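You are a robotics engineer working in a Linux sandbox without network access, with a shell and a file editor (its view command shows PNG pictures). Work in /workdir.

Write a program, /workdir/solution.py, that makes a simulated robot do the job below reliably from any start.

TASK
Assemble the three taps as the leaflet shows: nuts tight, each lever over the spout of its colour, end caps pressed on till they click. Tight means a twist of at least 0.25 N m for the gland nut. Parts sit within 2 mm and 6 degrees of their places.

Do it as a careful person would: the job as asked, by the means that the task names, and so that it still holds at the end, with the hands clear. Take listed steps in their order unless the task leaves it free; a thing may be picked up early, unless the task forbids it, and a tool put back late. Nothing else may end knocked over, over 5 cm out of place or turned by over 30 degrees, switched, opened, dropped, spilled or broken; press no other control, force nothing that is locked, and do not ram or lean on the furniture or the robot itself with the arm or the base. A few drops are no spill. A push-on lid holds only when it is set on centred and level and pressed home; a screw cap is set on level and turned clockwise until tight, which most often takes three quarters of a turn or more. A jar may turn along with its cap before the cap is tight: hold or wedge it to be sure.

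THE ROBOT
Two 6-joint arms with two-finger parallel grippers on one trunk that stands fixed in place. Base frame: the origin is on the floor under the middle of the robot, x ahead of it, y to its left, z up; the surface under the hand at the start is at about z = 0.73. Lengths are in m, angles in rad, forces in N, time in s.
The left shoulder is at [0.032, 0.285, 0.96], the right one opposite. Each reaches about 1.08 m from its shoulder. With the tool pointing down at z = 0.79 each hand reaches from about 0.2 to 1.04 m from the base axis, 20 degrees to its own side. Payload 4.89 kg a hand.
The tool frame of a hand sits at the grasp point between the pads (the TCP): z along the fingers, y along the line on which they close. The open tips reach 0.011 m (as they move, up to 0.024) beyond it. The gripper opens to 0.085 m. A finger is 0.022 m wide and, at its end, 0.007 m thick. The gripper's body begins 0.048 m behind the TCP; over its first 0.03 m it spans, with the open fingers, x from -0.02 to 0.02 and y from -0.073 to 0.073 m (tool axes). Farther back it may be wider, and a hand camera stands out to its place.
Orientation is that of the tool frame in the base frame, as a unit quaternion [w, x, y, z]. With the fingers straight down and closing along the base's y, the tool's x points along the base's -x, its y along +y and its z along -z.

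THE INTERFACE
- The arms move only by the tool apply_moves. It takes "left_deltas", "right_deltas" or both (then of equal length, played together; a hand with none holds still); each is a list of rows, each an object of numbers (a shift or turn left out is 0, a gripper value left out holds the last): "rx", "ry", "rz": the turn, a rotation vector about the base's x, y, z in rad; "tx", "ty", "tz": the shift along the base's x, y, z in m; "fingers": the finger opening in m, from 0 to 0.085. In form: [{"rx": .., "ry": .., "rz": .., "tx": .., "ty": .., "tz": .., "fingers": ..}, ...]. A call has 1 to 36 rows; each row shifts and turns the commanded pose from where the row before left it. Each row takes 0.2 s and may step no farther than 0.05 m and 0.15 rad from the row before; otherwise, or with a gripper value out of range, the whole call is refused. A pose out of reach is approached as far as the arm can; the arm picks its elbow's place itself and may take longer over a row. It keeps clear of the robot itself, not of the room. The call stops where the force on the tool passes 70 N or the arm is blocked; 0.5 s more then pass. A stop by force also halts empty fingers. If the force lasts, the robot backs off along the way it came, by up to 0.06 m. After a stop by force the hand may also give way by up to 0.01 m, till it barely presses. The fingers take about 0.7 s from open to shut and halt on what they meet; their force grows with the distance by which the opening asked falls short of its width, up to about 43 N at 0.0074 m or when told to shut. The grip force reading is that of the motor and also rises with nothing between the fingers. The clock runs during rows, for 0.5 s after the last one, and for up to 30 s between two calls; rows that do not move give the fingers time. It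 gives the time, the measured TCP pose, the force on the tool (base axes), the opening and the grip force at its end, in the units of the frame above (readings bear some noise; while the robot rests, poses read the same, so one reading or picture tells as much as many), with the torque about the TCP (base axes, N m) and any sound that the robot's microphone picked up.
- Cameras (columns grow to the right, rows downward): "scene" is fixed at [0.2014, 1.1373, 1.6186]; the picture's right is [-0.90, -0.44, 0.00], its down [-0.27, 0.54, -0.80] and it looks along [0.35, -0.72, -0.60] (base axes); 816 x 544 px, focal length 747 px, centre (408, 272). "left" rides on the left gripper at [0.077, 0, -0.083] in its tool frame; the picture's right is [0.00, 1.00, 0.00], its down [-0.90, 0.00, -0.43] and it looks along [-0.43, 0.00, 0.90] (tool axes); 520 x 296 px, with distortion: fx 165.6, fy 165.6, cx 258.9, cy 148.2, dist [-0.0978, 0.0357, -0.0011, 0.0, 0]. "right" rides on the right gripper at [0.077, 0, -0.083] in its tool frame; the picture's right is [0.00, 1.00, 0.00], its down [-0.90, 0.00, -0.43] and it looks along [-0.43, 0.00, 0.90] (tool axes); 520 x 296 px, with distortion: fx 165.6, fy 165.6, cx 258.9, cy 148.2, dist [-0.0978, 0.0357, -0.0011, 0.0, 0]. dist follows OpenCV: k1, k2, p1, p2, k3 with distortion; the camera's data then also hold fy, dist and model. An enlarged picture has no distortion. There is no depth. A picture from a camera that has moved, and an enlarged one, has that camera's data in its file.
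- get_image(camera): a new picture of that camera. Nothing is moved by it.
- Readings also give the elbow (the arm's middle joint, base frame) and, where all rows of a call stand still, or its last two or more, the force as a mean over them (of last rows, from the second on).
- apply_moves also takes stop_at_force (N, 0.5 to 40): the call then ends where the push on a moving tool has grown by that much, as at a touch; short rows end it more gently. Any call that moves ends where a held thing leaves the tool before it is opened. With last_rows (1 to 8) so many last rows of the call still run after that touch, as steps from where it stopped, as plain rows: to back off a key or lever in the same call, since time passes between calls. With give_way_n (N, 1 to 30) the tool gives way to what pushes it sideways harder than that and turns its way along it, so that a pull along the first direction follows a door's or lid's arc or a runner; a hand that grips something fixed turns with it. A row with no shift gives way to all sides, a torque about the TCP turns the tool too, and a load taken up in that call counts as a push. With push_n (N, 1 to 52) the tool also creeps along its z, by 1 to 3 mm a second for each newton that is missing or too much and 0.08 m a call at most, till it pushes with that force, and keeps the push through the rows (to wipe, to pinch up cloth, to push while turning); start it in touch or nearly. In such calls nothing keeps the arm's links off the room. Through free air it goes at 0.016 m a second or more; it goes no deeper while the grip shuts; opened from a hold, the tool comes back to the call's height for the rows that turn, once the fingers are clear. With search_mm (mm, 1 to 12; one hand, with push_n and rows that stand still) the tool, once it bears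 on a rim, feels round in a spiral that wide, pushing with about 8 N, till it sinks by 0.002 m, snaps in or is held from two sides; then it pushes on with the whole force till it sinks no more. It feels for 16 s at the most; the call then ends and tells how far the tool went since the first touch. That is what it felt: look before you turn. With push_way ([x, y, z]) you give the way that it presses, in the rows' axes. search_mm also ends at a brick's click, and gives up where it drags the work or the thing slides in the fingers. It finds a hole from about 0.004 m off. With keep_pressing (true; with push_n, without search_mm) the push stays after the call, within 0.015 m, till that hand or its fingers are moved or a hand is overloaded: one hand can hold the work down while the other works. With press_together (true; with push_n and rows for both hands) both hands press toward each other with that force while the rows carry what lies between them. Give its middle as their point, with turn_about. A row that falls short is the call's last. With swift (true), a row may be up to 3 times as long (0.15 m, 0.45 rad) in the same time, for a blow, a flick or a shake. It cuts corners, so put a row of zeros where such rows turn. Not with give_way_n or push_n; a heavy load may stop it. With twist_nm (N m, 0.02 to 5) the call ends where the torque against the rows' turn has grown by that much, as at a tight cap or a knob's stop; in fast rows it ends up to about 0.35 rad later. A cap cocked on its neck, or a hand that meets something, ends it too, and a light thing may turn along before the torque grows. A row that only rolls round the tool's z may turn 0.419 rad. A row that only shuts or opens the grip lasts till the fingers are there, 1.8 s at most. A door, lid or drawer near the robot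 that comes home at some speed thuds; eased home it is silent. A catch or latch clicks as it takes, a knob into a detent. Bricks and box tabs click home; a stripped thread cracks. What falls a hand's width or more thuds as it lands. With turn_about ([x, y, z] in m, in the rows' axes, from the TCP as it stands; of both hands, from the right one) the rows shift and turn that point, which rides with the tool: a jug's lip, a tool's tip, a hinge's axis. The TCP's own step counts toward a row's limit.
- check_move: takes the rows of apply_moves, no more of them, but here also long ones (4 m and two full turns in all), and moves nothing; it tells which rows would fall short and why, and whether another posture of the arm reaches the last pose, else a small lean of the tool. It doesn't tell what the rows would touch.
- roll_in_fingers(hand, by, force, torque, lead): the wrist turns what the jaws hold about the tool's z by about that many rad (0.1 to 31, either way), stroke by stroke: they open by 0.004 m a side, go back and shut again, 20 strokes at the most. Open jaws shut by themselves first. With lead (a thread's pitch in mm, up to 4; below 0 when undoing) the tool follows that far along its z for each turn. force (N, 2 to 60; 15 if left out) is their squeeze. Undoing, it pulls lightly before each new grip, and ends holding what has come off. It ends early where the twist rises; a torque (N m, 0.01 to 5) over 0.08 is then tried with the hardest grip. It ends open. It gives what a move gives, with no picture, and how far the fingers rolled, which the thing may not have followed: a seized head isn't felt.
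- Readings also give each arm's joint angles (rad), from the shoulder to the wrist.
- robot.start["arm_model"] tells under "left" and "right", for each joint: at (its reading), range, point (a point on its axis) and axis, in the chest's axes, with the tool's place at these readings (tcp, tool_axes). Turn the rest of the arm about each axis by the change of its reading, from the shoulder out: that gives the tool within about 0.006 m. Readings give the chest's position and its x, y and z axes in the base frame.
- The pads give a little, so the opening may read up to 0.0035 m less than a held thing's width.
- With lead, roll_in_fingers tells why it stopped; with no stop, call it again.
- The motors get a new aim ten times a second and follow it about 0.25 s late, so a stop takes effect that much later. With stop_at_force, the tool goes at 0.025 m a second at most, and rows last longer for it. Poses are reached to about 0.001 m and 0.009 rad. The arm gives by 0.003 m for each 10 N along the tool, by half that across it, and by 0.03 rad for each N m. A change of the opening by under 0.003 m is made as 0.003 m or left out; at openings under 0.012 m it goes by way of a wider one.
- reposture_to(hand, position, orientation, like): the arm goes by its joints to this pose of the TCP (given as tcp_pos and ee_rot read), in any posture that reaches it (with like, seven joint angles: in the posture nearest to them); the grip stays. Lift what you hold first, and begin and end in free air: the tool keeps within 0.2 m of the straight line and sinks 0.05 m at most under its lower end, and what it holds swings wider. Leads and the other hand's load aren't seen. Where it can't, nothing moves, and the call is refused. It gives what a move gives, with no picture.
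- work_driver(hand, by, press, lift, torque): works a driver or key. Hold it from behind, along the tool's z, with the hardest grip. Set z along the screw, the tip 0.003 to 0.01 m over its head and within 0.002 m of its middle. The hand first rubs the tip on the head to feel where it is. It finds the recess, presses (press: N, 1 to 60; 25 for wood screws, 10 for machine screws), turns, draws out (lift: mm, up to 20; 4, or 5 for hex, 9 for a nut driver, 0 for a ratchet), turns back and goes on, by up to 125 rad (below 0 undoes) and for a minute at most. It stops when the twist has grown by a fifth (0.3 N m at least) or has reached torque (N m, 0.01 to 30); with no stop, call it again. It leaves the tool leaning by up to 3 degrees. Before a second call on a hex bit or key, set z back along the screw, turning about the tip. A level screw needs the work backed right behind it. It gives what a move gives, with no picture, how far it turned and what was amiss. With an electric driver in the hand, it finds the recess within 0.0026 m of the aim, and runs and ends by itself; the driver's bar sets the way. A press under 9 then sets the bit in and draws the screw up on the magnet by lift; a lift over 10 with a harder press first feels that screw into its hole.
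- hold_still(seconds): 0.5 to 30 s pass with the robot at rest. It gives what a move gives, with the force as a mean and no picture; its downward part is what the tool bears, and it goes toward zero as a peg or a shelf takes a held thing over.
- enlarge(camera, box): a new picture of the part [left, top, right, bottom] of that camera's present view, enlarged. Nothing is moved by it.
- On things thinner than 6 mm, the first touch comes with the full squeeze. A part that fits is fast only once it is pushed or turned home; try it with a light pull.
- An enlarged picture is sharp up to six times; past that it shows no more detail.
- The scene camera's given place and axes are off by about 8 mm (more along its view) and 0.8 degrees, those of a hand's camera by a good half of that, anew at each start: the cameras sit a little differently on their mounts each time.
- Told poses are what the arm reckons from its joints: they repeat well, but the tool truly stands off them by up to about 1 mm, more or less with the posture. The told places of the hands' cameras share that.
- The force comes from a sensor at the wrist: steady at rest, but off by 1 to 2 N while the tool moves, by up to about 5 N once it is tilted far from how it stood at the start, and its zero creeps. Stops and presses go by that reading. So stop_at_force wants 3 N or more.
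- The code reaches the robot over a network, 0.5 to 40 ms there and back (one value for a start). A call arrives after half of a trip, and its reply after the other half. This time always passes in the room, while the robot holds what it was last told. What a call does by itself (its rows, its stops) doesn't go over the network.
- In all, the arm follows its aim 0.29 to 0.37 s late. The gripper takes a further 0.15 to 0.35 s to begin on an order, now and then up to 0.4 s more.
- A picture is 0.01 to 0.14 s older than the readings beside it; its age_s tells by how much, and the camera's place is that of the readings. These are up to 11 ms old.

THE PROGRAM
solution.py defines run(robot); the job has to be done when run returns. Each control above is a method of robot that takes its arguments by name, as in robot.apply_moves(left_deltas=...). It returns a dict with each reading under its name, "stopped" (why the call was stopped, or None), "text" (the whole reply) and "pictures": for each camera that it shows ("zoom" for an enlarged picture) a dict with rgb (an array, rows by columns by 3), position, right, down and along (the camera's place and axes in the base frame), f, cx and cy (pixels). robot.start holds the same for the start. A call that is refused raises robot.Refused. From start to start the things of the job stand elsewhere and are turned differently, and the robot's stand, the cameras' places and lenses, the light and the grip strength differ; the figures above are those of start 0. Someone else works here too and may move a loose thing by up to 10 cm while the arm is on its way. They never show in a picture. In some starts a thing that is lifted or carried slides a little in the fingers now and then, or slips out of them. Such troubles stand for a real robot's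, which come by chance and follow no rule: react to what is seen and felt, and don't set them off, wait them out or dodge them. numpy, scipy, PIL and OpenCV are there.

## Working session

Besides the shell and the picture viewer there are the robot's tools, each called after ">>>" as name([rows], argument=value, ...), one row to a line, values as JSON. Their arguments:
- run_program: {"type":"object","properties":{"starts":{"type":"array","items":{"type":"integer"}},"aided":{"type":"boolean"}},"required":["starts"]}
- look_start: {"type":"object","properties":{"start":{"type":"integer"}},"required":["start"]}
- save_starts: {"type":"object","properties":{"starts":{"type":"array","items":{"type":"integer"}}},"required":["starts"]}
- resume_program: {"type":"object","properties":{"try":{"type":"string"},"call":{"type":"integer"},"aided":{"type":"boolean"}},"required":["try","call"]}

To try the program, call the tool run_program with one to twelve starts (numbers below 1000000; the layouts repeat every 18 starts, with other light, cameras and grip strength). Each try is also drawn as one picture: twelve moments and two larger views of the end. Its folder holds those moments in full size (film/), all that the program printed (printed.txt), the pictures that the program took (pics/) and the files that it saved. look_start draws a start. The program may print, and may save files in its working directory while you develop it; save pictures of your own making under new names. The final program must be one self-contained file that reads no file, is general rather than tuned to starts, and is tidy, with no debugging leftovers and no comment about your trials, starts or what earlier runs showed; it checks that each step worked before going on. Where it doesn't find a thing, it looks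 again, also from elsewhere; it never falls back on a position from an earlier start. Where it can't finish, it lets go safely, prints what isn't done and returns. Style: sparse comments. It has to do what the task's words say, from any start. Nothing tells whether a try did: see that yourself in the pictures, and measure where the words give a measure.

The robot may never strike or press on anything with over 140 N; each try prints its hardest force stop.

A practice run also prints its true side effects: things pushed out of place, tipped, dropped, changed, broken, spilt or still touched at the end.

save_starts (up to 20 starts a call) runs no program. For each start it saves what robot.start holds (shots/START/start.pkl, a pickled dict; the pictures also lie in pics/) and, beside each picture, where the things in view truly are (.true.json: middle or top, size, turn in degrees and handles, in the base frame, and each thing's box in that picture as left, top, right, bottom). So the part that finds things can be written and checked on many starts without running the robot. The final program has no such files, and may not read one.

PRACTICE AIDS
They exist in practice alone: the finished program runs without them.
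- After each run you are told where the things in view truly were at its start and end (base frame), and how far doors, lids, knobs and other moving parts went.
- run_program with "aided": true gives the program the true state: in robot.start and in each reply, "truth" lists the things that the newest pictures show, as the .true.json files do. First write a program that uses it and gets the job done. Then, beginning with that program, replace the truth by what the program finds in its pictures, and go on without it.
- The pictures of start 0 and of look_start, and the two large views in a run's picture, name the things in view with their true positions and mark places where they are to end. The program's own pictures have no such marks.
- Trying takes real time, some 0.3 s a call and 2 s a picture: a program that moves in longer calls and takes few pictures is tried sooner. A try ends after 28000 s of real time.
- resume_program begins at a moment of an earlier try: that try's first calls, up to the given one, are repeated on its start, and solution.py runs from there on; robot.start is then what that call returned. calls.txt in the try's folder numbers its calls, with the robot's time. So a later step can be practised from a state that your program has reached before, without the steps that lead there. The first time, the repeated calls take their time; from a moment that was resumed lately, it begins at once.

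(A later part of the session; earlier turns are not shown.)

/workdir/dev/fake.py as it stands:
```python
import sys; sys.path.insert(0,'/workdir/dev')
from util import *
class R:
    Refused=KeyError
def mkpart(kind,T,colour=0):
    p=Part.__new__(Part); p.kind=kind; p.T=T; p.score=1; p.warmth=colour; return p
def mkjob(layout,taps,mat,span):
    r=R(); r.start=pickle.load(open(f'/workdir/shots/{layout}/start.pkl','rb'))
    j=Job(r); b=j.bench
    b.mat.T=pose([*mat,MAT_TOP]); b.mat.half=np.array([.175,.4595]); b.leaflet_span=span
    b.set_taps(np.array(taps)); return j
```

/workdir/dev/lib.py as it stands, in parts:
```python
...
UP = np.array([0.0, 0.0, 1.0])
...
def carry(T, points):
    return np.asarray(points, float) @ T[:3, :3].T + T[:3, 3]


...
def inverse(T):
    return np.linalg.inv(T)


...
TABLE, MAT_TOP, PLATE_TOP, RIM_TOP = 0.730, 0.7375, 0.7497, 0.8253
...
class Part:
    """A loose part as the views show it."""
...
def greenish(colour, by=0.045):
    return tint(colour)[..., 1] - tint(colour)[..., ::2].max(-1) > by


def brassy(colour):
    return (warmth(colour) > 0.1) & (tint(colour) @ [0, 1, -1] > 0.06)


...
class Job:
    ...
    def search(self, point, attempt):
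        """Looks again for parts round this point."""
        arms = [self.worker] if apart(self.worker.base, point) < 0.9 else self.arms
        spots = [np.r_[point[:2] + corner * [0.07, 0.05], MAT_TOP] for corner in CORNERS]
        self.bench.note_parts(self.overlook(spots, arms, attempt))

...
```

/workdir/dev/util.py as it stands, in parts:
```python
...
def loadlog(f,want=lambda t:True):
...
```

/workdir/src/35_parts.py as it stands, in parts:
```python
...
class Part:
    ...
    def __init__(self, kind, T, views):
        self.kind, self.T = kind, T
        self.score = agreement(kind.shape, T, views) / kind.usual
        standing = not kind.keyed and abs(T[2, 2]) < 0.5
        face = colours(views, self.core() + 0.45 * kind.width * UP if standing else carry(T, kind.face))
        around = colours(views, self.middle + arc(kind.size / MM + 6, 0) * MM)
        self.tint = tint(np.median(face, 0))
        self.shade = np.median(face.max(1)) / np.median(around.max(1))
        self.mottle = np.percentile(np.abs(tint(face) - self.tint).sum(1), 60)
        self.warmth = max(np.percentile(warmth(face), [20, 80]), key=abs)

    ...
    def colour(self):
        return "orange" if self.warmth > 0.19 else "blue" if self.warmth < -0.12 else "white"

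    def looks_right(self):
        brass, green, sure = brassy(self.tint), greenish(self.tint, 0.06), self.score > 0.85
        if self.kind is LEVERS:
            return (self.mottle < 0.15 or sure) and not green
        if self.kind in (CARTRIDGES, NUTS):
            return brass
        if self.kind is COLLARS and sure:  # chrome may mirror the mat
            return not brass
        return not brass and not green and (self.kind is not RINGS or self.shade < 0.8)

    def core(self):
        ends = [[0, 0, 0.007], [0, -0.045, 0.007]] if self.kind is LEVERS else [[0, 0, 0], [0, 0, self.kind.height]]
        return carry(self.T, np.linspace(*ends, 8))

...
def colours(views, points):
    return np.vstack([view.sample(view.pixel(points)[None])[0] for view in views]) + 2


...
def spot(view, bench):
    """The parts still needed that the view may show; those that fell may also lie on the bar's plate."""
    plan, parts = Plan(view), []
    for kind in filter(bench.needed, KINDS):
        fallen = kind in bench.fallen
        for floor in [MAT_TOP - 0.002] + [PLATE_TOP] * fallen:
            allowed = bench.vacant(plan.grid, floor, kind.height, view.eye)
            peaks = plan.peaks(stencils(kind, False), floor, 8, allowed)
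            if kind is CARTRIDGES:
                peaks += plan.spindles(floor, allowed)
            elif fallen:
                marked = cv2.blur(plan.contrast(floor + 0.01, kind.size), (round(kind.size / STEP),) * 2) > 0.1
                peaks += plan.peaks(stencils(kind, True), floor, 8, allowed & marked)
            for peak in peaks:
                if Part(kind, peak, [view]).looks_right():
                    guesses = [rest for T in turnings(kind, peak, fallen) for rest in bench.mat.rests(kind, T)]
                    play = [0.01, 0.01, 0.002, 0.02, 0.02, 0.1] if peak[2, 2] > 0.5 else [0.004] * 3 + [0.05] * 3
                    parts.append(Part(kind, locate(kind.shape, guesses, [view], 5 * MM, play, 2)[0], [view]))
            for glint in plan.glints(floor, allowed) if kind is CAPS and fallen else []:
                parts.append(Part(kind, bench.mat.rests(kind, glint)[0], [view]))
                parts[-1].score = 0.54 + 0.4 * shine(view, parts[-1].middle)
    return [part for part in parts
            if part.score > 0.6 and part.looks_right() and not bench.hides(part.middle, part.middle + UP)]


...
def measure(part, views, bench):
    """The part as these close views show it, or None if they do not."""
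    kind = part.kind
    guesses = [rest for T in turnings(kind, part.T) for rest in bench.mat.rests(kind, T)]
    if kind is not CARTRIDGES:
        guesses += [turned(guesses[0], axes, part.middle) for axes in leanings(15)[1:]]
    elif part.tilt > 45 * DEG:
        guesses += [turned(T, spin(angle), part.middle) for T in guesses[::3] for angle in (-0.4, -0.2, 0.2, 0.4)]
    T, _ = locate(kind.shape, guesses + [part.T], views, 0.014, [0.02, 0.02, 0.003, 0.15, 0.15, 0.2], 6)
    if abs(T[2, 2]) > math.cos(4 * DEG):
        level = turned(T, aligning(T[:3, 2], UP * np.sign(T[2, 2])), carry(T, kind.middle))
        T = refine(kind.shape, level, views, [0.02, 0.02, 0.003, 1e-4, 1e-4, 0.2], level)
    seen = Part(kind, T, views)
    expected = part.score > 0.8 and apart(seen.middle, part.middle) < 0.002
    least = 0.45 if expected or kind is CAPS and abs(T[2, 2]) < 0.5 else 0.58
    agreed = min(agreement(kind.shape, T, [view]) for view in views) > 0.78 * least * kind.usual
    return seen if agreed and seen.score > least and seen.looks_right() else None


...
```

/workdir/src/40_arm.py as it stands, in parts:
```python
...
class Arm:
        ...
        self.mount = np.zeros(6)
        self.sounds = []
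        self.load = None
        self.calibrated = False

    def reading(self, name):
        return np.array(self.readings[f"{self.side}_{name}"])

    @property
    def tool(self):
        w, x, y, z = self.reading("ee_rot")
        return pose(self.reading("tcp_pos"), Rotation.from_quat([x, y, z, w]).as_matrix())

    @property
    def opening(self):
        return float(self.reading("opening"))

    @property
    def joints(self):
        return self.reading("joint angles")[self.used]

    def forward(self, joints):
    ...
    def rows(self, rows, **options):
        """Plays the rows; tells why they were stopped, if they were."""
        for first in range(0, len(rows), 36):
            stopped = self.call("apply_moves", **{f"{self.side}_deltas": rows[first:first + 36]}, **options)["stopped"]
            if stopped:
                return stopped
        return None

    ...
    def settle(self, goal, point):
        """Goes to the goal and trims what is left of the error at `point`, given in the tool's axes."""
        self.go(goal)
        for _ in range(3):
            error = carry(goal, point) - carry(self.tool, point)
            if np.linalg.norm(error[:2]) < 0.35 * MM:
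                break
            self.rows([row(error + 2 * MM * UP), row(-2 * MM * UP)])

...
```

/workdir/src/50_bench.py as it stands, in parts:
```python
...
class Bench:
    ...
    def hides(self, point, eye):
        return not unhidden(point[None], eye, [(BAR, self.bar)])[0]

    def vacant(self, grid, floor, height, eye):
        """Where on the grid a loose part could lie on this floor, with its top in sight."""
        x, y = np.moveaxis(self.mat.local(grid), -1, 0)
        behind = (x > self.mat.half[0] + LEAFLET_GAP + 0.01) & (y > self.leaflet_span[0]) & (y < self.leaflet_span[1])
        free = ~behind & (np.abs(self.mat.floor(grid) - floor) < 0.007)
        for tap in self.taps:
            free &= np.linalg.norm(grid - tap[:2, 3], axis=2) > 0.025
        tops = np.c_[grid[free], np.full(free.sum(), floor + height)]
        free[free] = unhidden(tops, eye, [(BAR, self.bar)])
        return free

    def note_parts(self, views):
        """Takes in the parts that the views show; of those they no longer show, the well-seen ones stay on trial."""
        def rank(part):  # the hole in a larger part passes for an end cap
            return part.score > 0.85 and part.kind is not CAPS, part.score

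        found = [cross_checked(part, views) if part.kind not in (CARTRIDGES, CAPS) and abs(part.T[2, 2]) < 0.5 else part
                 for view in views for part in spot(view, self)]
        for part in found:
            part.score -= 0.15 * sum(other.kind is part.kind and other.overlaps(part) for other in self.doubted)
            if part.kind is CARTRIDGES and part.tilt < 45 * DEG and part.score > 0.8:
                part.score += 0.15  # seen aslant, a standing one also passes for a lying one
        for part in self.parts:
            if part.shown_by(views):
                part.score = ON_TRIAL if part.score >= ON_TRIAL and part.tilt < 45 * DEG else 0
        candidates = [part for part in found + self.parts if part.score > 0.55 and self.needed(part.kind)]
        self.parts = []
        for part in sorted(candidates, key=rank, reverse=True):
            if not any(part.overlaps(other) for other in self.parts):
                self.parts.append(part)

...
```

```bash
cd /workdir && grep -h "  measured lever" runs/0[123]*/trace.txt | grep -v FAIL | python3 -c "
import sys,re,collections
w=sorted(float(re.search(r' w(-?[\d.]+)',l)[1]) for l in sys.stdin)
print(len(w)); print(collections.Counter(round(x/0.02)*0.02 for x in w).items())" | sed 's/00000*[0-9]*//g; s/99999*[0-9]*/9/g'; grep -h "^ *[0-9]*      lever" runs/0[23]*/trace.txt | python3 -c "
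import sys,re,collections
w=sorted(float(re.search(r' w(-?[\d.]+)',l)[1]) for l in sys.stdin if float(re.search(r' s([\d.]+)',l)[1])>0.85)
print(len(w)); print([(round(k,2),v) for k,v in collections.Counter(round(x/0.03)*0.03 for x in w).items()])"; grep -h "colours" runs/0[23]*/trace.txt | cut -c1-110 | awk 'NR%6==0'; awk '$2>440 && $2<448' runs/032_start251/calls.txt
```

```text
313
dict_items([(-0.58, 2), (-0.56, 4), (-0.54, 1), (-0.52, 10), (-0.5, 4), (-0.48, 4), (-0.46, 6), (-0.44, 9), (-0.42, 5), (-0.4, 12), (-0.38, 7), (-0.36, 13), (-0.34, 6), (-0.32, 4), (-0.3, 1), (-0.28, 1), (-0.24, 1), (-0.12, 3), (-0.1, 7), (-0.08, 24), (-0.06, 3), (-0.04, 9), (-0.02, 2), (0.0, 3), (0.02, 8), (0.04, 26), (0.06, 8), (0.08, 1), (0.32, 4), (0.34, 3), (0.36, 4), (0.4, 3), (0.42, 5), (0.44, 30), (0.46, 19), (0.48, 15), (0.5, 5), (0.52, 25), (0.54, 6), (0.56, 9), (0.58, 1)])
888
[(-0.45, 9), (-0.42, 20), (-0.39, 68), (-0.36, 89), (-0.33, 40), (-0.3, 17), (-0.27, 9), (-0.24, 16), (-0.21, 23), (-0.15, 3), (-0.12, 2), (-0.09, 1), (-0.06, 7), (-0.03, 38), (0.0, 58), (0.03, 148), (0.06, 43), (0.24, 2), (0.27, 19), (0.3, 28), (0.33, 39), (0.36, 11), (0.39, 14), (0.42, 31), (0.45, 29), (0.48, 27), (0.51, 29), (0.54, 44), (0.57, 23), (0.6, 1)]
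    94 colours ['white', 'orange', 'blue'] [  5.3  42.  -21. ] [-0.   4.2  5.2] taps [754.  103.7 825.2 849.  
    90 colours ['white', 'orange', 'blue'] [  3.6  47.7 -32.1] [3.  3.4 3.7] taps [631.2 269.5 824.8 644.3 363
    88 colours ['white', 'orange', 'blue'] [  0.2  34.5 -30.4] [-3.8 -0.3  0.9] taps [753.8 102.6 825.9 848.8 
    91 colours ['white', 'orange', 'blue'] [ -0.1  40.9 -30.5] [ 2.   1.6 -1.4] taps [760.9 201.6 826.3 668.9 
    89 colours ['white', 'orange', 'blue'] [  1.5  38.4 -26.4] [-0.4 -0.7 -1. ] taps [793.6 285.1 825.9 791.4 
    88 colours ['white', 'orange', 'blue'] [  4.2  40.4 -20.5] [1.8 0.5 0.4] taps [823.4 285.5 825.6 815.7 190
    92 colours ['white', 'orange', 'blue'] [  3.6  40.5 -23.7] [0.2 0.4 0.6] taps [733.1 258.9 825.5 733.2 163
    88 colours ['white', 'orange', 'blue'] [  4.4  47.2 -22.7] [1.4 1.8 1.7] taps [841.3 236.2 825.8 841.3 141
244 441.1 s apply_moves
245 443.6 s apply_moves
246 444.8 s apply_moves
247 445.8 s apply_moves
248 447.2 s apply_moves
```

```bash
cd /workdir && cp -r src /tmp/src_032 && cat > /tmp/sub.py <<'EOF'
def sub(p,*pairs):
    p='/workdir/src/'+p; s=open(p).read()
    for a,b in pairs:
        assert s.count(a)==1,(p,a,s.count(a)); s=s.replace(a,b)
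    open(p,'w').write(s)
EOF
python3 - <<'EOF'
import sys; sys.path.insert(0,'/tmp')
from sub import sub
sub('40_arm.py',('''        for _ in range(3):
            if not self.rows([{"fingers": float(np.clip(opening, 0, 0.085))}]):
                break
''','''        opening = float(min(opening, 0.085))
        for _ in range(3):
            if not self.rows([{"fingers": opening}]) and self.opening > opening - 0.002:
                break
'''))
sub('35_parts.py',("self.warmth < -0.12","self.warmth < -0.17"),
('''        if self.kind is COLLARS and sure:  # chrome may mirror the mat
            return not brass
''','''        if self.kind is COLLARS and sure or self.kind is CAPS and self.sideways and self.score > 0.75:
            return not brass  # chrome may mirror the mat
'''),
('''    @property
    def colour(self):''','''    @property
    def sideways(self):
        return abs(self.T[2, 2]) < 0.5

    @property
    def colour(self):'''),
('''        standing = not kind.keyed and abs(T[2, 2]) < 0.5
        face = colours(views, self.core() + 0.45 * kind.width * UP if standing else carry(T, kind.face))
''','''        rolling = self.sideways and not kind.keyed
        face = colours(views, self.core() + 0.45 * kind.width * UP if rolling else carry(T, kind.face))
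'''),
('''    return [part for part in parts
            if part.score > 0.6 and part.looks_right() and not bench.hides(part.middle, part.middle + UP)]
''','''    return [part for part in parts if part.score > 0.6 and bench.allows(part)]
'''),
("kind is CAPS and abs(T[2, 2]) < 0.5 else 0.58","kind is CAPS and seen.sideways else 0.58"),
("seen.score > least and seen.looks_right() else None","seen.score > least and bench.allows(seen) else None"))
sub('50_bench.py',('''    def vacant(self''','''    def allows(self, part):
        return part.looks_right() and not self.hides(part.middle, part.middle + UP)

    def vacant(self'''),
("if part.kind not in (CARTRIDGES, CAPS) and abs(part.T[2, 2]) < 0.5 else part","if part.sideways and part.kind not in (CARTRIDGES, CAPS) else part"))
EOF
dev/build.sh dev/trace.py; python3 dev/show.py 032_start251 'measure end cap' -12 12; awk '$1>=1574 && $1<=1770' runs/032_start251/trace.txt | grep  "^ *[0-9]*      " | cut -c1-190
```

```text
9 18
  1574      end cap [735.3 -20.1 742.2] tilt179 yaw-0 s1.00 w-0.00 sh2.23
  1574      end cap [752.4 114.8 755.1] tilt0 yaw-180 s0.65 w-0.15 sh0.84
  1666      end cap [752.4 114.8 755.1] tilt0 yaw-180 s0.65 w-0.15 sh0.84
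  1666      end cap [639.2  -8.  747.1] tilt90 yaw0 s0.64 w-0.10 sh2.49
  1736      end cap [833.9  44.2 751.8] tilt0 yaw-180 s0.75 w-0.04 sh1.15
  1736      end cap [831.4 110.8 754.7] tilt0 yaw-180 s0.66 w-0.06 sh0.47
  1736      end cap [639.3  -8.  747.1] tilt90 yaw0 s0.62 w-0.12 sh1.56
```

View /tmp/m.png

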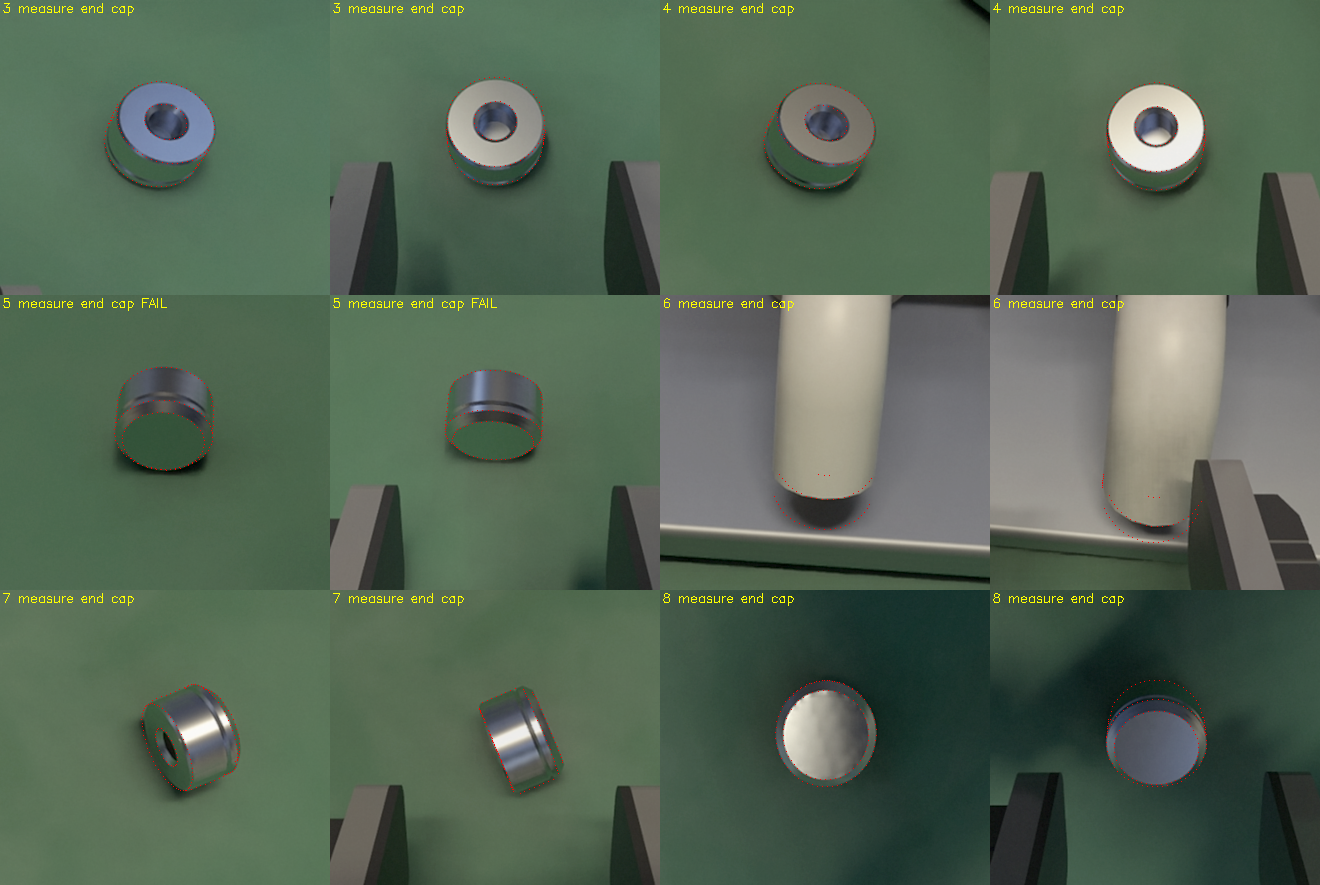

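```bash
cd /workdir && cat > /tmp/t3.py <<'EOF'
import sys,re; sys.path.insert(0,'/workdir/dev')
from fake import *
j=mkjob(17,[(.8222,.2855,RIM_TOP),(.8146,.191,RIM_TOP),(.807,.0963,RIM_TOP)],(0.7787,0.1925),(-.19,.28))
L=loadlog('/workdir/runs/032_start251/log.pkl',lambda t:'measure end cap' in t)
for t,s,T,vs in L[3:]:
    p=Part(CAPS,T,vs); print(t,round(p.score,2),(p.tint*100).round(1),brassy(p.tint),greenish(p.tint,.06),round(p.shade,2),p.looks_right(),j.bench.allows(p), carry(inverse(j.bench.bar),p.middle)*1000)
EOF
python3 /tmp/t3.py
```

```text
measure end cap 0.87 [27.9 32.8 39.3] False False 1.65 True True [216.39 -61.87 -81.63]
measure end cap 0.86 [35.8 33.8 30.4] False False 1.37 True True [215.86 -62.92 -81.64]
measure end cap FAIL 0.85 [32.  38.1 30. ] False True 0.8 True True [ 210.49 -159.2   -77.59]
measure end cap 0.69 [36.5 34.9 28.6] False False 1.27 True False [ 95.94 -66.3  -67.03]
measure end cap 0.77 [33.6 33.6 32.8] False False 2.75 True True [ 211.15 -158.53  -77.23]
measure end cap 0.83 [29.9 32.2 37.8] False False 2.55 True True [ 212.   -163.11  -81.36]
```

>>> run_program(starts=[270,271,280,283,284,286,272,273,276,279,285,287])

```text
start 270: the program ran to its end; ended at 1402 s after 609 calls; force stops 0; side effects: none; picture: runs/033_start270/film.png
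truly, at the start (base frame, m): tap bar middle [0.739, 0.136, 0.782], turned -70.0 degrees; tap cartridge middle [0.778, 0.352, 0.774], turned 159.0 degrees; sealing ring middle [0.889, 0.269, 0.742], turned 49.0 degrees; chrome collar middle [0.75, -0.073, 0.743], turned -93.0 degrees; white lever middle [0.715, -0.173, 0.745], turned -80.0 degrees; tap cartridge middle [0.932, 0.405, 0.774], turned -155.0 degrees; sealing ring middle [0.807, 0.575, 0.742], turned 37.0 degrees; chrome collar middle [0.892, -0.141, 0.743], turned -53.0 degrees; orange lever middle [0.704, -0.25, 0.745], turned 27.0 degrees; tap cartridge middle [0.853, 0.484, 0.774], turned 80.0 degrees; sealing ring middle [0.728, 0.555, 0.742], turned 85.0 degrees; chrome collar middle [0.887, -0.33, 0.743], turned -47.0 degrees; blue lever middle [0.908, -0.032, 0.745], turned 3.0 degrees; gland nut middle [0.594, 0.383, 0.748], turned -46.0 degrees; end cap middle [0.645, -0.079, 0.743], turned -91.0 degrees; gland nut middle [0.661, 0.475, 0.748], turned -104.0 degrees
truly, at the end (base frame, m): tap bar middle [0.739, 0.136, 0.782], turned -70.0 degrees; sealing ring middle [0.786, 0.053, 0.83], turned 21.0 degrees; chrome collar middle [0.72, 0.231, 0.843], turned -59.0 degrees; white lever middle [0.702, 0.224, 0.857], turned -71.0 degrees; sealing ring middle [0.752, 0.141, 0.83], turned 5.0 degrees; chrome collar middle [0.752, 0.141, 0.843], turned -10.0 degrees; orange lever middle [0.734, 0.135, 0.857], turned -72.0 degrees; tap cartridge middle [0.753, 0.141, 0.836], turned 108.0 degrees; sealing ring middle [0.72, 0.23, 0.83], turned 53.0 degrees; chrome collar middle [0.785, 0.053, 0.844], turned -100.0 degrees; blue lever middle [0.767, 0.046, 0.857], turned -71.0 degrees; gland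 nut middle [0.785, 0.052, 0.828], turned -53.0 degrees; end cap middle [0.72, 0.23, 0.87], turned -64.0 degrees; gland nut middle [0.72, 0.23, 0.828], turned -160.0 degrees; end cap middle [0.786, 0.052, 0.87], turned 0.0 degrees; gland nut middle [0.753, 0.141, 0.828], turned -128.0 degrees

start 271: the program ran to its end; ended at 1478 s after 668 calls; force stops 0; side effects: none; picture: runs/033_start271/film.png
truly, at the start (base frame, m): tap bar middle [0.808, 0.14, 0.782], turned -91.0 degrees; tap cartridge middle [0.92, 0.173, 0.774], turned -162.0 degrees; sealing ring middle [0.788, 0.355, 0.742], turned -91.0 degrees; chrome collar middle [0.922, 0.104, 0.743], turned -108.0 degrees; white lever middle [0.768, -0.141, 0.745], turned -16.0 degrees; tap cartridge middle [0.936, 0.546, 0.774], turned 54.0 degrees; sealing ring middle [0.76, 0.49, 0.742], turned -167.0 degrees; chrome collar middle [0.946, -0.3, 0.743], turned 156.0 degrees; orange lever middle [0.814, -0.286, 0.745], turned -48.0 degrees; tap cartridge middle [0.855, 0.492, 0.774], turned -167.0 degrees; sealing ring middle [0.962, 0.446, 0.742], turned -140.0 degrees; chrome collar middle [0.858, -0.082, 0.743], turned 106.0 degrees; blue lever middle [0.78, -0.074, 0.745], turned -91.0 degrees; gland nut middle [0.648, 0.308, 0.748], turned -116.0 degrees; end cap middle [0.67, -0.051, 0.743], turned 13.0 degrees; gland nut middle [0.696, 0.228, 0.748], turned -92.0 degrees
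truly, at the end (base frame, m): tap bar middle [0.808, 0.14, 0.782], turned -91.0 degrees; tap cartridge middle [0.821, 0.045, 0.836], turned -94.0 degrees; sealing ring middle [0.823, 0.139, 0.83], turned -110.0 degrees; chrome collar middle [0.825, 0.235, 0.843], turned -49.0 degrees; white lever middle [0.806, 0.237, 0.857], turned -95.0 degrees; sealing ring middle [0.826, 0.235, 0.83], turned 170.0 degrees; chrome collar middle [0.821, 0.045, 0.843], turned -167.0 degrees; orange lever middle [0.804, 0.139, 0.857], turned -89.0 degrees; sealing ring middle [0.822, 0.045, 0.83], turned -176.0 degrees; chrome collar middle [0.823, 0.14, 0.843], turned -176.0 degrees; blue lever middle [0.802, 0.047, 0.857], turned -93.0 degrees; gland nut middle [0.823, 0.14, 0.828], turned -179.0 degrees; end cap middle [0.825, 0.235, 0.87], turned 53.0 degrees; gland nut middle [0.822, 0.045, 0.828], turned -158.0 degrees; end cap middle [0.821, 0.045, 0.87], turned -77.0 degrees; gland nut middle [0.825, 0.235, 0.828], turned -163.0 degrees

start 280: the program ran to its end; ended at 1348 s after 579 calls; force stops 0; side effects: none; picture: runs/033_start280/film.png
truly, at the start (base frame, m): tap bar middle [0.77, 0.221, 0.782], turned -91.0 degrees; tap cartridge middle [0.883, 0.355, 0.774], turned -79.0 degrees; sealing ring middle [0.87, 0.3, 0.742], turned -39.0 degrees; chrome collar middle [0.899, 0.067, 0.743], turned 74.0 degrees; white lever middle [0.714, -0.09, 0.745], turned 46.0 degrees; tap cartridge middle [0.829, 0.57, 0.774], turned -5.0 degrees; sealing ring middle [0.773, 0.665, 0.742], turned -76.0 degrees; chrome collar middle [0.737, -0.217, 0.743], turned 179.0 degrees; orange lever middle [0.74, -0.153, 0.745], turned -91.0 degrees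; tap cartridge middle [0.734, 0.534, 0.774], turned 34.0 degrees; sealing ring middle [0.905, 0.665, 0.742], turned -57.0 degrees; chrome collar middle [0.856, -0.204, 0.743], turned 119.0 degrees; blue lever middle [0.884, 0.157, 0.745], turned -41.0 degrees; gland nut middle [0.577, 0.291, 0.748], turned 22.0 degrees; end cap middle [0.649, 0.026, 0.743], turned 91.0 degrees; gland nut middle [0.663, 0.304, 0.748], turned -68.0 degrees
truly, at the end (base frame, m): tap bar middle [0.77, 0.221, 0.782], turned -91.0 degrees; tap cartridge middle [0.784, 0.126, 0.836], turned -94.0 degrees; sealing ring middle [0.786, 0.222, 0.83], turned 2.0 degrees; chrome collar middle [0.786, 0.316, 0.844], turned 103.0 degrees; white lever middle [0.767, 0.317, 0.857], turned -93.0 degrees; tap cartridge middle [0.785, 0.222, 0.836], turned -90.0 degrees; sealing ring middle [0.786, 0.316, 0.83], turned -96.0 degrees; chrome collar middle [0.785, 0.221, 0.844], turned -122.0 degrees; orange lever middle [0.766, 0.221, 0.857], turned -90.0 degrees; tap cartridge middle [0.786, 0.316, 0.836], turned 86.0 degrees; sealing ring middle [0.784, 0.127, 0.83], turned -108.0 degrees; chrome collar middle [0.784, 0.127, 0.843], turned 148.0 degrees; blue lever middle [0.765, 0.128, 0.857], turned -93.0 degrees; gland nut middle [0.786, 0.316, 0.828], turned -9.0 degrees; end cap middle [0.786, 0.316, 0.87], turned 124.0 degrees; gland nut middle [0.784, 0.126, 0.828], turned -133.0 degrees

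start 283: the program ran to its end; ended at 1392 s after 624 calls; force stops 0; side effects: none; picture: runs/033_start283/film.png
truly, at the start (base frame, m): tap bar middle [0.759, 0.239, 0.782], turned -96.0 degrees; tap cartridge middle [0.852, 0.449, 0.774], turned -120.0 degrees; sealing ring middle [0.742, 0.452, 0.742], turned 57.0 degrees; chrome collar middle [0.857, 0.021, 0.743], turned -134.0 degrees; white lever middle [0.729, -0.053, 0.745], turned 48.0 degrees; tap cartridge middle [0.727, 0.525, 0.774], turned 19.0 degrees; sealing ring middle [0.864, 0.524, 0.742], turned -90.0 degrees; chrome collar middle [0.836, -0.095, 0.743], turned 162.0 degrees; orange lever middle [0.847, -0.205, 0.745], turned 175.0 degrees; tap cartridge middle [0.715, 0.589, 0.774], turned 31.0 degrees; sealing ring middle [0.686, 0.688, 0.742], turned -61.0 degrees; chrome collar middle [0.703, -0.195, 0.743], turned -14.0 degrees; blue lever middle [0.701, 0.025, 0.745], turned -90.0 degrees; gland nut middle [0.509, 0.259, 0.744], turned -96.0 degrees; end cap middle [0.619, 0.077, 0.743], turned 39.0 degrees; gland nut middle [0.545, 0.386, 0.748], turned -61.0 degrees
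truly, at the end (base frame, m): tap bar middle [0.759, 0.239, 0.782], turned -96.0 degrees; tap cartridge middle [0.763, 0.143, 0.836], turned -98.0 degrees; sealing ring middle [0.775, 0.237, 0.83], turned 47.0 degrees; chrome collar middle [0.773, 0.237, 0.844], turned -110.0 degrees; white lever middle [0.765, 0.335, 0.857], turned -100.0 degrees; tap cartridge middle [0.774, 0.237, 0.836], turned 81.0 degrees; chrome collar middle [0.763, 0.143, 0.843], turned 175.0 degrees; orange lever middle [0.755, 0.24, 0.857], turned -99.0 degrees; tap cartridge middle [0.784, 0.331, 0.836], turned 80.0 degrees; sealing ring middle [0.785, 0.332, 0.83], turned -101.0 degrees; chrome collar middle [0.784, 0.331, 0.843], turned 10.0 degrees; blue lever middle [0.744, 0.145, 0.857], turned -98.0 degrees; gland nut middle [0.764, 0.143, 0.828], turned 176.0 degrees; end cap middle [0.784, 0.331, 0.87], turned 63.0 degrees; gland nut middle [0.784, 0.332, 0.828], turned -121.0 degrees; end cap middle [0.774, 0.237, 0.87], turned -51.0 degrees

start 284: the program ran to its end; ended at 1472 s after 639 calls; force stops 0; side effects: none; picture: runs/033_start284/film.png
truly, at the start (base frame, m): tap bar middle [0.779, 0.196, 0.782], turned -89.0 degrees; tap cartridge middle [0.699, 0.388, 0.774], turned 170.0 degrees; sealing ring middle [0.872, 0.348, 0.742], turned 7.0 degrees; chrome collar middle [0.901, 0.208, 0.743], turned 11.0 degrees; white lever middle [0.758, -0.099, 0.745], turned -89.0 degrees; tap cartridge middle [0.893, 0.418, 0.774], turned 86.0 degrees; sealing ring middle [0.82, 0.48, 0.742], turned -151.0 degrees; chrome collar middle [0.94, -0.147, 0.743], turned 82.0 degrees; orange lever middle [0.718, -0.215, 0.745], turned 157.0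 degrees; tap cartridge middle [0.928, 0.514, 0.774], turned 149.0 degrees; sealing ring middle [0.73, 0.472, 0.742], turned -37.0 degrees; chrome collar middle [0.801, -0.199, 0.743], turned -122.0 degrees; blue lever middle [0.757, -0.02, 0.745], turned -89.0 degrees; gland nut middle [0.682, 0.195, 0.748], turned 3.0 degrees; end cap middle [0.672, -0.004, 0.743], turned -103.0 degrees; gland nut middle [0.618, 0.66, 0.747], turned 99.0 degrees
truly, at the end (base frame, m): tap bar middle [0.778, 0.196, 0.782], turned -89.0 degrees; tap cartridge middle [0.793, 0.291, 0.836], turned 86.0 degrees; sealing ring middle [0.794, 0.101, 0.83], turned -35.0 degrees; chrome collar middle [0.792, 0.291, 0.843], turned 41.0 degrees; white lever middle [0.773, 0.293, 0.857], turned -95.0 degrees; sealing ring middle [0.793, 0.196, 0.83], turned 155.0 degrees; chrome collar middle [0.793, 0.101, 0.843], turned 140.0 degrees; orange lever middle [0.774, 0.197, 0.857], turned -93.0 degrees; sealing ring middle [0.793, 0.291, 0.83], turned -61.0 degrees; chrome collar middle [0.793, 0.196, 0.843], turned -95.0 degrees; blue lever middle [0.775, 0.102, 0.857], turned -92.0 degrees; gland nut middle [0.793, 0.196, 0.828], turned -37.0 degrees; end cap middle [0.793, 0.291, 0.87], turned -56.0 degrees; gland nut middle [0.794, 0.101, 0.828], turned -74.0 degrees; end cap middle [0.793, 0.196, 0.87], turned -74.0 degrees; gland nut middle [0.792, 0.291, 0.828], turned 1.0 degrees

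start 286: the program ran to its end; ended at 1607 s after 692 calls; force stops 0; side effects: none; picture: runs/033_start286/film.png
truly, at the start (base frame, m): tap bar middle [0.823, 0.192, 0.782], turned -91.0 degrees; tap cartridge middle [0.951, 0.185, 0.774], turned -34.0 degrees; sealing ring middle [0.848, 0.398, 0.742], turned -149.0 degrees; chrome collar middle [0.746, -0.021, 0.743], turned -92.0 degrees; white lever middle [0.82, -0.112, 0.745], turned -66.0 degrees; tap cartridge middle [0.949, 0.481, 0.774], turned -129.0 degrees; sealing ring middle [0.863, 0.617, 0.742], turned 102.0 degrees; chrome collar middle [0.919, -0.127, 0.743], turned 3.0 degrees; orange lever middle [0.836, -0.249, 0.745], turned -151.0 degrees; tap cartridge middle [0.93, 0.586, 0.774], turned -57.0 degrees; sealing ring middle [0.745, 0.542, 0.742], turned -67.0 degrees; chrome collar middle [0.919, -0.218, 0.743], turned -113.0 degrees; blue lever middle [0.94, 0.037, 0.745], turned 94.0 degrees; gland nut middle [0.694, 0.177, 0.748], turned -156.0 degrees; end cap middle [0.688, -0.02, 0.743], turned -91.0 degrees; gland nut middle [0.672, 0.576, 0.748], turned -6.0 degrees
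truly, at the end (base frame, m): tap bar middle [0.823, 0.192, 0.782], turned -91.0 degrees; tap cartridge middle [0.836, 0.097, 0.836], turned -95.0 degrees; chrome collar middle [0.839, 0.287, 0.843], turned -63.0 degrees; white lever middle [0.82, 0.289, 0.857], turned -95.0 degrees; sealing ring middle [0.837, 0.097, 0.83], turned 51.0 degrees; chrome collar middle [0.838, 0.192, 0.843], turned 28.0 degrees; orange lever middle [0.818, 0.193, 0.857], turned -93.0 degrees; tap cartridge middle [0.84, 0.288, 0.836], turned -95.0 degrees; sealing ring middle [0.84, 0.288, 0.83], turned -92.0 degrees; chrome collar middle [0.836, 0.097, 0.843], turned -105.0 degrees; blue lever middle [0.817, 0.099, 0.857], turned -95.0 degrees; gland nut middle [0.836, 0.097, 0.828], turned 136.0 degrees; end cap middle [0.84, 0.288, 0.87], turned -57.0 degrees; gland nut middle [0.838, 0.192, 0.828], turned -103.0 degrees; end cap middle [0.836, 0.097, 0.87], turned -77.0 degrees; gland nut middle [0.84, 0.287, 0.828], turned -117.0 degrees

start 272: the program ran to its end; ended at 1388 s after 565 calls; force stops 0; side effects: none; picture: runs/033_start272/film.png
truly, at the start (base frame, m): tap bar middle [0.64, 0.301, 0.782], turned 92.0 degrees; tap cartridge middle [0.773, 0.455, 0.774], turned 67.0 degrees; sealing ring middle [0.702, 0.556, 0.742], turned 28.0 degrees; chrome collar middle [0.81, 0.131, 0.743], turned 177.0 degrees; white lever middle [0.718, 0.013, 0.745], turned -46.0 degrees; tap cartridge middle [0.785, 0.798, 0.774], turned -66.0 degrees; sealing ring middle [0.734, 0.785, 0.742], turned 151.0 degrees; chrome collar middle [0.828, -0.089, 0.743], turned -21.0 degrees; orange lever middle [0.682, -0.086, 0.745], turned 21.0 degrees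; tap cartridge middle [0.707, 0.712, 0.774], turned -113.0 degrees; sealing ring middle [0.649, 0.591, 0.742], turned 59.0 degrees; chrome collar middle [0.608, -0.041, 0.743], turned -88.0 degrees; blue lever middle [0.803, 0.373, 0.745], turned 11.0 degrees; gland nut middle [0.537, 0.799, 0.748], turned -123.0 degrees; end cap middle [0.481, 0.396, 0.743], turned -136.0 degrees; gland nut middle [0.501, 0.533, 0.748], turned 122.0 degrees
truly, at the end (base frame, m): tap bar middle [0.64, 0.301, 0.782], turned 92.0 degrees; tap cartridge middle [0.625, 0.3, 0.836], turned 88.0 degrees; sealing ring middle [0.625, 0.3, 0.83], turned 38.0 degrees; chrome collar middle [0.624, 0.301, 0.844], turned -166.0 degrees; white lever middle [0.647, 0.205, 0.857], turned 89.0 degrees; tap cartridge middle [0.621, 0.396, 0.836], turned -89.0 degrees; sealing ring middle [0.621, 0.396, 0.83], turned 121.0 degrees; chrome collar middle [0.62, 0.396, 0.844], turned 11.0 degrees; orange lever middle [0.644, 0.3, 0.857], turned 88.0 degrees; tap cartridge middle [0.628, 0.205, 0.836], turned -91.0 degrees; sealing ring middle [0.628, 0.206, 0.83], turned 5.0 degrees; chrome collar middle [0.628, 0.206, 0.843], turned -70.0 degrees; blue lever middle [0.64, 0.396, 0.857], turned 91.0 degrees; gland nut middle [0.621, 0.396, 0.828], turned -135.0 degrees; end cap middle [0.621, 0.396, 0.87], turned -134.0 degrees; gland nut middle [0.628, 0.206, 0.828], turned 27.0 degrees

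start 273: the program ran to its end; ended at 1442 s after 639 calls; force stops 0; side effects: none; picture: runs/033_start273/film.png
truly, at the start (base frame, m): tap bar middle [0.725, 0.19, 0.782], turned -90.0 degrees; tap cartridge middle [0.846, 0.389, 0.774], turned -114.0 degrees; sealing ring middle [0.852, 0.295, 0.742], turned -88.0 degrees; chrome collar middle [0.827, -0.006, 0.743], turned -14.0 degrees; white lever middle [0.701, -0.105, 0.745], turned -90.0 degrees; tap cartridge middle [0.84, 0.456, 0.774], turned -147.0 degrees; sealing ring middle [0.749, 0.412, 0.742], turned -20.0 degrees; chrome collar middle [0.717, -0.269, 0.743], turned 1.0 degrees; orange lever middle [0.741, -0.198, 0.745], turned -30.0 degrees; tap cartridge middle [0.784, 0.727, 0.742], turned -15.0 degrees; sealing ring middle [0.687, 0.589, 0.742], turned -147.0 degrees; chrome collar middle [0.808, -0.263, 0.743], turned 140.0 degrees; blue lever middle [0.851, 0.184, 0.745], turned 124.0 degrees; gland nut middle [0.506, 0.085, 0.74], turned -142.0 degrees; end cap middle [0.628, 0.007, 0.743], turned 93.0 degrees; gland nut middle [0.512, 0.31, 0.745], turned 16.0 degrees
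truly, at the end (base frame, m): tap bar middle [0.725, 0.19, 0.782], turned -90.0 degrees; tap cartridge middle [0.74, 0.19, 0.836], turned -91.0 degrees; sealing ring middle [0.739, 0.095, 0.83], turned -76.0 degrees; chrome collar middle [0.74, 0.285, 0.843], turned 1.0 degrees; white lever middle [0.721, 0.286, 0.857], turned -95.0 degrees; sealing ring middle [0.74, 0.19, 0.83], turned -6.0 degrees; chrome collar middle [0.739, 0.19, 0.843], turned 29.0 degrees; orange lever middle [0.72, 0.191, 0.857], turned -90.0 degrees; tap cartridge middle [0.739, 0.095, 0.836], turned -90.0 degrees; sealing ring middle [0.74, 0.285, 0.83], turned -167.0 degrees; chrome collar middle [0.739, 0.095, 0.843], turned 173.0 degrees; blue lever middle [0.72, 0.096, 0.857], turned -90.0 degrees; gland nut middle [0.74, 0.19, 0.828], turned -180.0 degrees; end cap middle [0.74, 0.285, 0.87], turned 137.0 degrees; gland nut middle [0.74, 0.095, 0.828], turned -67.0 degrees; end cap middle [0.74, 0.19, 0.87], turned -68.0 degrees

start 276: the program ran to its end; ended at 1645 s after 742 calls; force stops 0; side effects: none; picture: runs/033_start276/film.png
truly, at the start (base frame, m): tap bar middle [0.849, 0.084, 0.782], turned -3.0 degrees; tap cartridge middle [0.823, 0.355, 0.774], turned -17.0 degrees; sealing ring middle [0.978, 0.402, 0.742], turned -148.0 degrees; chrome collar middle [0.937, -0.021, 0.743], turned -91.0 degrees; white lever middle [0.796, -0.116, 0.745], turned -125.0 degrees; tap cartridge middle [1.007, 0.578, 0.774], turned 88.0 degrees; sealing ring middle [0.861, 0.632, 0.742], turned -145.0 degrees; chrome collar middle [0.873, -0.088, 0.743], turned -100.0 degrees; orange lever middle [0.918, -0.229, 0.745], turned -4.0 degrees;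 tap cartridge middle [0.918, 0.533, 0.774], turned 27.0 degrees; sealing ring middle [0.866, 0.546, 0.742], turned 76.0 degrees; chrome collar middle [1.014, -0.081, 0.743], turned -111.0 degrees; blue lever middle [0.904, 0.215, 0.745], turned 170.0 degrees; gland nut middle [0.766, 0.287, 0.748], turned 65.0 degrees; end cap middle [0.688, 0.198, 0.743], turned 173.0 degrees; gland nut middle [0.713, 0.476, 0.748], turned -48.0 degrees
truly, at the end (base frame, m): tap bar middle [0.794, 0.106, 0.782], turned 1.0 degrees; tap cartridge middle [0.698, 0.121, 0.835], turned 1.0 degrees; sealing ring middle [0.888, 0.123, 0.83], turned 176.0 degrees; chrome collar middle [0.793, 0.122, 0.843], turned -93.0 degrees; white lever middle [0.698, 0.102, 0.857], turned 1.0 degrees; sealing ring middle [0.793, 0.122, 0.83], turned 171.0 degrees; chrome collar middle [0.697, 0.121, 0.843], turned -89.0 degrees; orange lever middle [0.792, 0.104, 0.857], turned 0.0 degrees; chrome collar middle [0.887, 0.124, 0.844], turned -89.0 degrees; blue lever middle [0.888, 0.105, 0.858], turned -1.0 degrees; gland nut middle [0.888, 0.123, 0.828], turned 0.0 degrees; end cap middle [0.697, 0.121, 0.869], turned -141.0 degrees; gland nut middle [0.698, 0.12, 0.827], turned -56.0 degrees; end cap middle [0.793, 0.123, 0.87], turned -12.0 degrees; gland nut middle [0.793, 0.122, 0.828], turned 146.0 degrees; end cap middle [0.888, 0.125, 0.871], turned 163.0 degrees

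start 279: the program ran to its end; ended at 1372 s after 636 calls; force stops 0; side effects: none; picture: runs/033_start279/film.png
truly, at the start (base frame, m): tap bar middle [0.658, 0.361, 0.782], turned 82.0 degrees; tap cartridge middle [0.811, 0.322, 0.774], turned 92.0 degrees; sealing ring middle [0.772, 0.458, 0.742], turned 126.0 degrees; chrome collar middle [0.805, 0.025, 0.743], turned -90.0 degrees; white lever middle [0.724, -0.054, 0.745], turned -41.0 degrees; tap cartridge middle [0.778, 0.693, 0.774], turned 79.0 degrees; sealing ring middle [0.649, 0.641, 0.742], turned -34.0 degrees; chrome collar middle [0.821, -0.069, 0.743], turned -128.0 degrees; orange lever middle [0.652, -0.227, 0.743], turned 43.0 degrees; tap cartridge middle [0.949, 0.562, 0.742], turned -97.0 degrees; sealing ring middle [0.796, 0.63, 0.742], turned -86.0 degrees; chrome collar middle [0.868, 0.086, 0.743], turned -92.0 degrees; blue lever middle [0.721, 0.026, 0.745], turned -55.0 degrees; gland nut middle [0.513, 0.524, 0.745], turned 3.0 degrees; end cap middle [0.635, 0.11, 0.743], turned -167.0 degrees; gland nut middle [0.519, 0.609, 0.746], turned -48.0 degrees
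truly, at the end (base frame, m): tap bar middle [0.658, 0.361, 0.782], turned 82.0 degrees; tap cartridge middle [0.63, 0.269, 0.836], turned 78.0 degrees; sealing ring middle [0.643, 0.363, 0.83], turned 79.0 degrees; chrome collar middle [0.63, 0.269, 0.843], turned -68.0 degrees; white lever middle [0.649, 0.265, 0.857], turned 78.0 degrees; tap cartridge middle [0.643, 0.363, 0.836], turned 81.0 degrees; sealing ring middle [0.63, 0.269, 0.83], turned -63.0 degrees; chrome collar middle [0.656, 0.456, 0.843], turned -91.0 degrees; orange lever middle [0.662, 0.36, 0.857], turned 80.0 degrees; tap cartridge middle [0.656, 0.457, 0.836], turned -101.0 degrees; sealing ring middle [0.656, 0.457, 0.83], turned -115.0 degrees; chrome collar middle [0.642, 0.364, 0.843], turned -52.0 degrees; blue lever middle [0.675, 0.453, 0.857], turned 78.0 degrees; gland nut middle [0.643, 0.363, 0.828], turned -61.0 degrees; end cap middle [0.63, 0.269, 0.87], turned -145.0 degrees; gland nut middle [0.656, 0.457, 0.828], turned -107.0 degrees

start 285: the program ran to its end; ended at 1306 s after 580 calls; force stops 0; side effects: none; picture: runs/033_start285/film.png
truly, at the start (base frame, m): tap bar middle [0.672, 0.238, 0.782], turned 165.0 degrees; tap cartridge middle [0.775, 0.486, 0.774], turned -1.0 degrees; sealing ring middle [0.686, 0.418, 0.742], turned 167.0 degrees; chrome collar middle [0.82, 0.084, 0.743], turned 83.0 degrees; white lever middle [0.729, -0.08, 0.745], turned -86.0 degrees; tap cartridge middle [0.842, 0.631, 0.774], turned 65.0 degrees; sealing ring middle [0.77, 0.692, 0.742], turned -109.0 degrees; chrome collar middle [0.767, -0.169, 0.742], turned 71.0 degrees; orange lever middle [0.638, -0.127, 0.745], turned 63.0 degrees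; tap cartridge middle [0.847, 0.714, 0.774], turned 132.0 degrees; sealing ring middle [0.72, 0.76, 0.741], turned -124.0 degrees; chrome collar middle [0.841, -0.077, 0.743], turned 99.0 degrees; blue lever middle [0.72, 0.088, 0.745], turned -35.0 degrees; gland nut middle [0.606, 0.577, 0.748], turned 15.0 degrees; end cap middle [0.619, 0.113, 0.743], turned 166.0 degrees; gland nut middle [0.633, 0.652, 0.748], turned 69.0 degrees
truly, at the end (base frame, m): tap bar middle [0.672, 0.238, 0.782], turned 165.0 degrees; tap cartridge middle [0.76, 0.2, 0.836], turned -16.0 degrees; sealing ring middle [0.761, 0.2, 0.83], turned 151.0 degrees; chrome collar middle [0.76, 0.2, 0.843], turned 99.0 degrees; white lever middle [0.765, 0.218, 0.857], turned 164.0 degrees; tap cartridge middle [0.668, 0.224, 0.836], turned -17.0 degrees; sealing ring middle [0.669, 0.224, 0.83], turned -157.0 degrees; chrome collar middle [0.576, 0.247, 0.843], turned 27.0 degrees; orange lever middle [0.673, 0.242, 0.857], turned 164.0 degrees; tap cartridge middle [0.577, 0.247, 0.836], turned 162.0 degrees; sealing ring middle [0.577, 0.247, 0.83], turned 130.0 degrees; chrome collar middle [0.668, 0.224, 0.843], turned 115.0 degrees; blue lever middle [0.582, 0.266, 0.857], turned 165.0 degrees; gland nut middle [0.668, 0.224, 0.828], turned -83.0 degrees; end cap middle [0.76, 0.2, 0.87], turned 179.0 degrees; gland nut middle [0.576, 0.248, 0.828], turned -34.0 degrees

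start 287: the program ran to its end; ended at 1577 s after 703 calls; force stops 0; side effects: none; picture: runs/033_start287/film.png
truly, at the start (base frame, m): tap bar middle [0.799, 0.192, 0.782], turned -95.0 degrees; tap cartridge middle [0.907, 0.219, 0.774], turned -139.0 degrees; sealing ring middle [0.913, 0.281, 0.742], turned 23.0 degrees; chrome collar middle [0.914, 0.092, 0.743], turned -67.0 degrees; white lever middle [0.756, -0.085, 0.745], turned -49.0 degrees; tap cartridge middle [0.826, 0.651, 0.774], turned 44.0 degrees; sealing ring middle [0.773, 0.422, 0.742], turned -92.0 degrees; chrome collar middle [0.768, -0.273, 0.742], turned 12.0 degrees; orange lever middle [0.884, -0.238, 0.745], turned -49.0 degrees; tap cartridge middle [0.862, 0.584, 0.774], turned -122.0 degrees; sealing ring middle [0.965, 0.352, 0.742], turned 13.0 degrees; chrome collar middle [0.91, -0.119, 0.743], turned -91.0 degrees; blue lever middle [0.758, -0.02, 0.745], turned -95.0 degrees; gland nut middle [0.683, 0.383, 0.748], turned 14.0 degrees; end cap middle [0.683, 0.062, 0.743], turned -13.0 degrees; gland nut middle [0.618, 0.442, 0.747], turned -79.0 degrees
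truly, at the end (base frame, m): tap bar middle [0.8, 0.192, 0.782], turned -95.0 degrees; tap cartridge middle [0.807, 0.096, 0.836], turned -95.0 degrees; chrome collar middle [0.822, 0.286, 0.843], turned -27.0 degrees; white lever middle [0.803, 0.289, 0.857], turned -98.0 degrees; tap cartridge middle [0.823, 0.286, 0.836], turned 82.0 degrees; sealing ring middle [0.822, 0.286, 0.83], turned -101.0 degrees; chrome collar middle [0.806, 0.096, 0.843], turned -16.0 degrees; orange lever middle [0.795, 0.192, 0.857], turned -94.0 degrees; tap cartridge middle [0.814, 0.191, 0.836], turned -94.0 degrees; sealing ring middle [0.807, 0.096, 0.83], turned -5.0 degrees; chrome collar middle [0.815, 0.191, 0.844], turned -43.0 degrees; blue lever middle [0.788, 0.098, 0.857], turned -94.0 degrees; gland nut middle [0.822, 0.286, 0.828], turned -49.0 degrees; end cap middle [0.823, 0.286, 0.87], turned -4.0 degrees; gland nut middle [0.807, 0.096, 0.828], turned -168.0 degrees; end cap middle [0.814, 0.191, 0.87], turned 92.0 degrees
```

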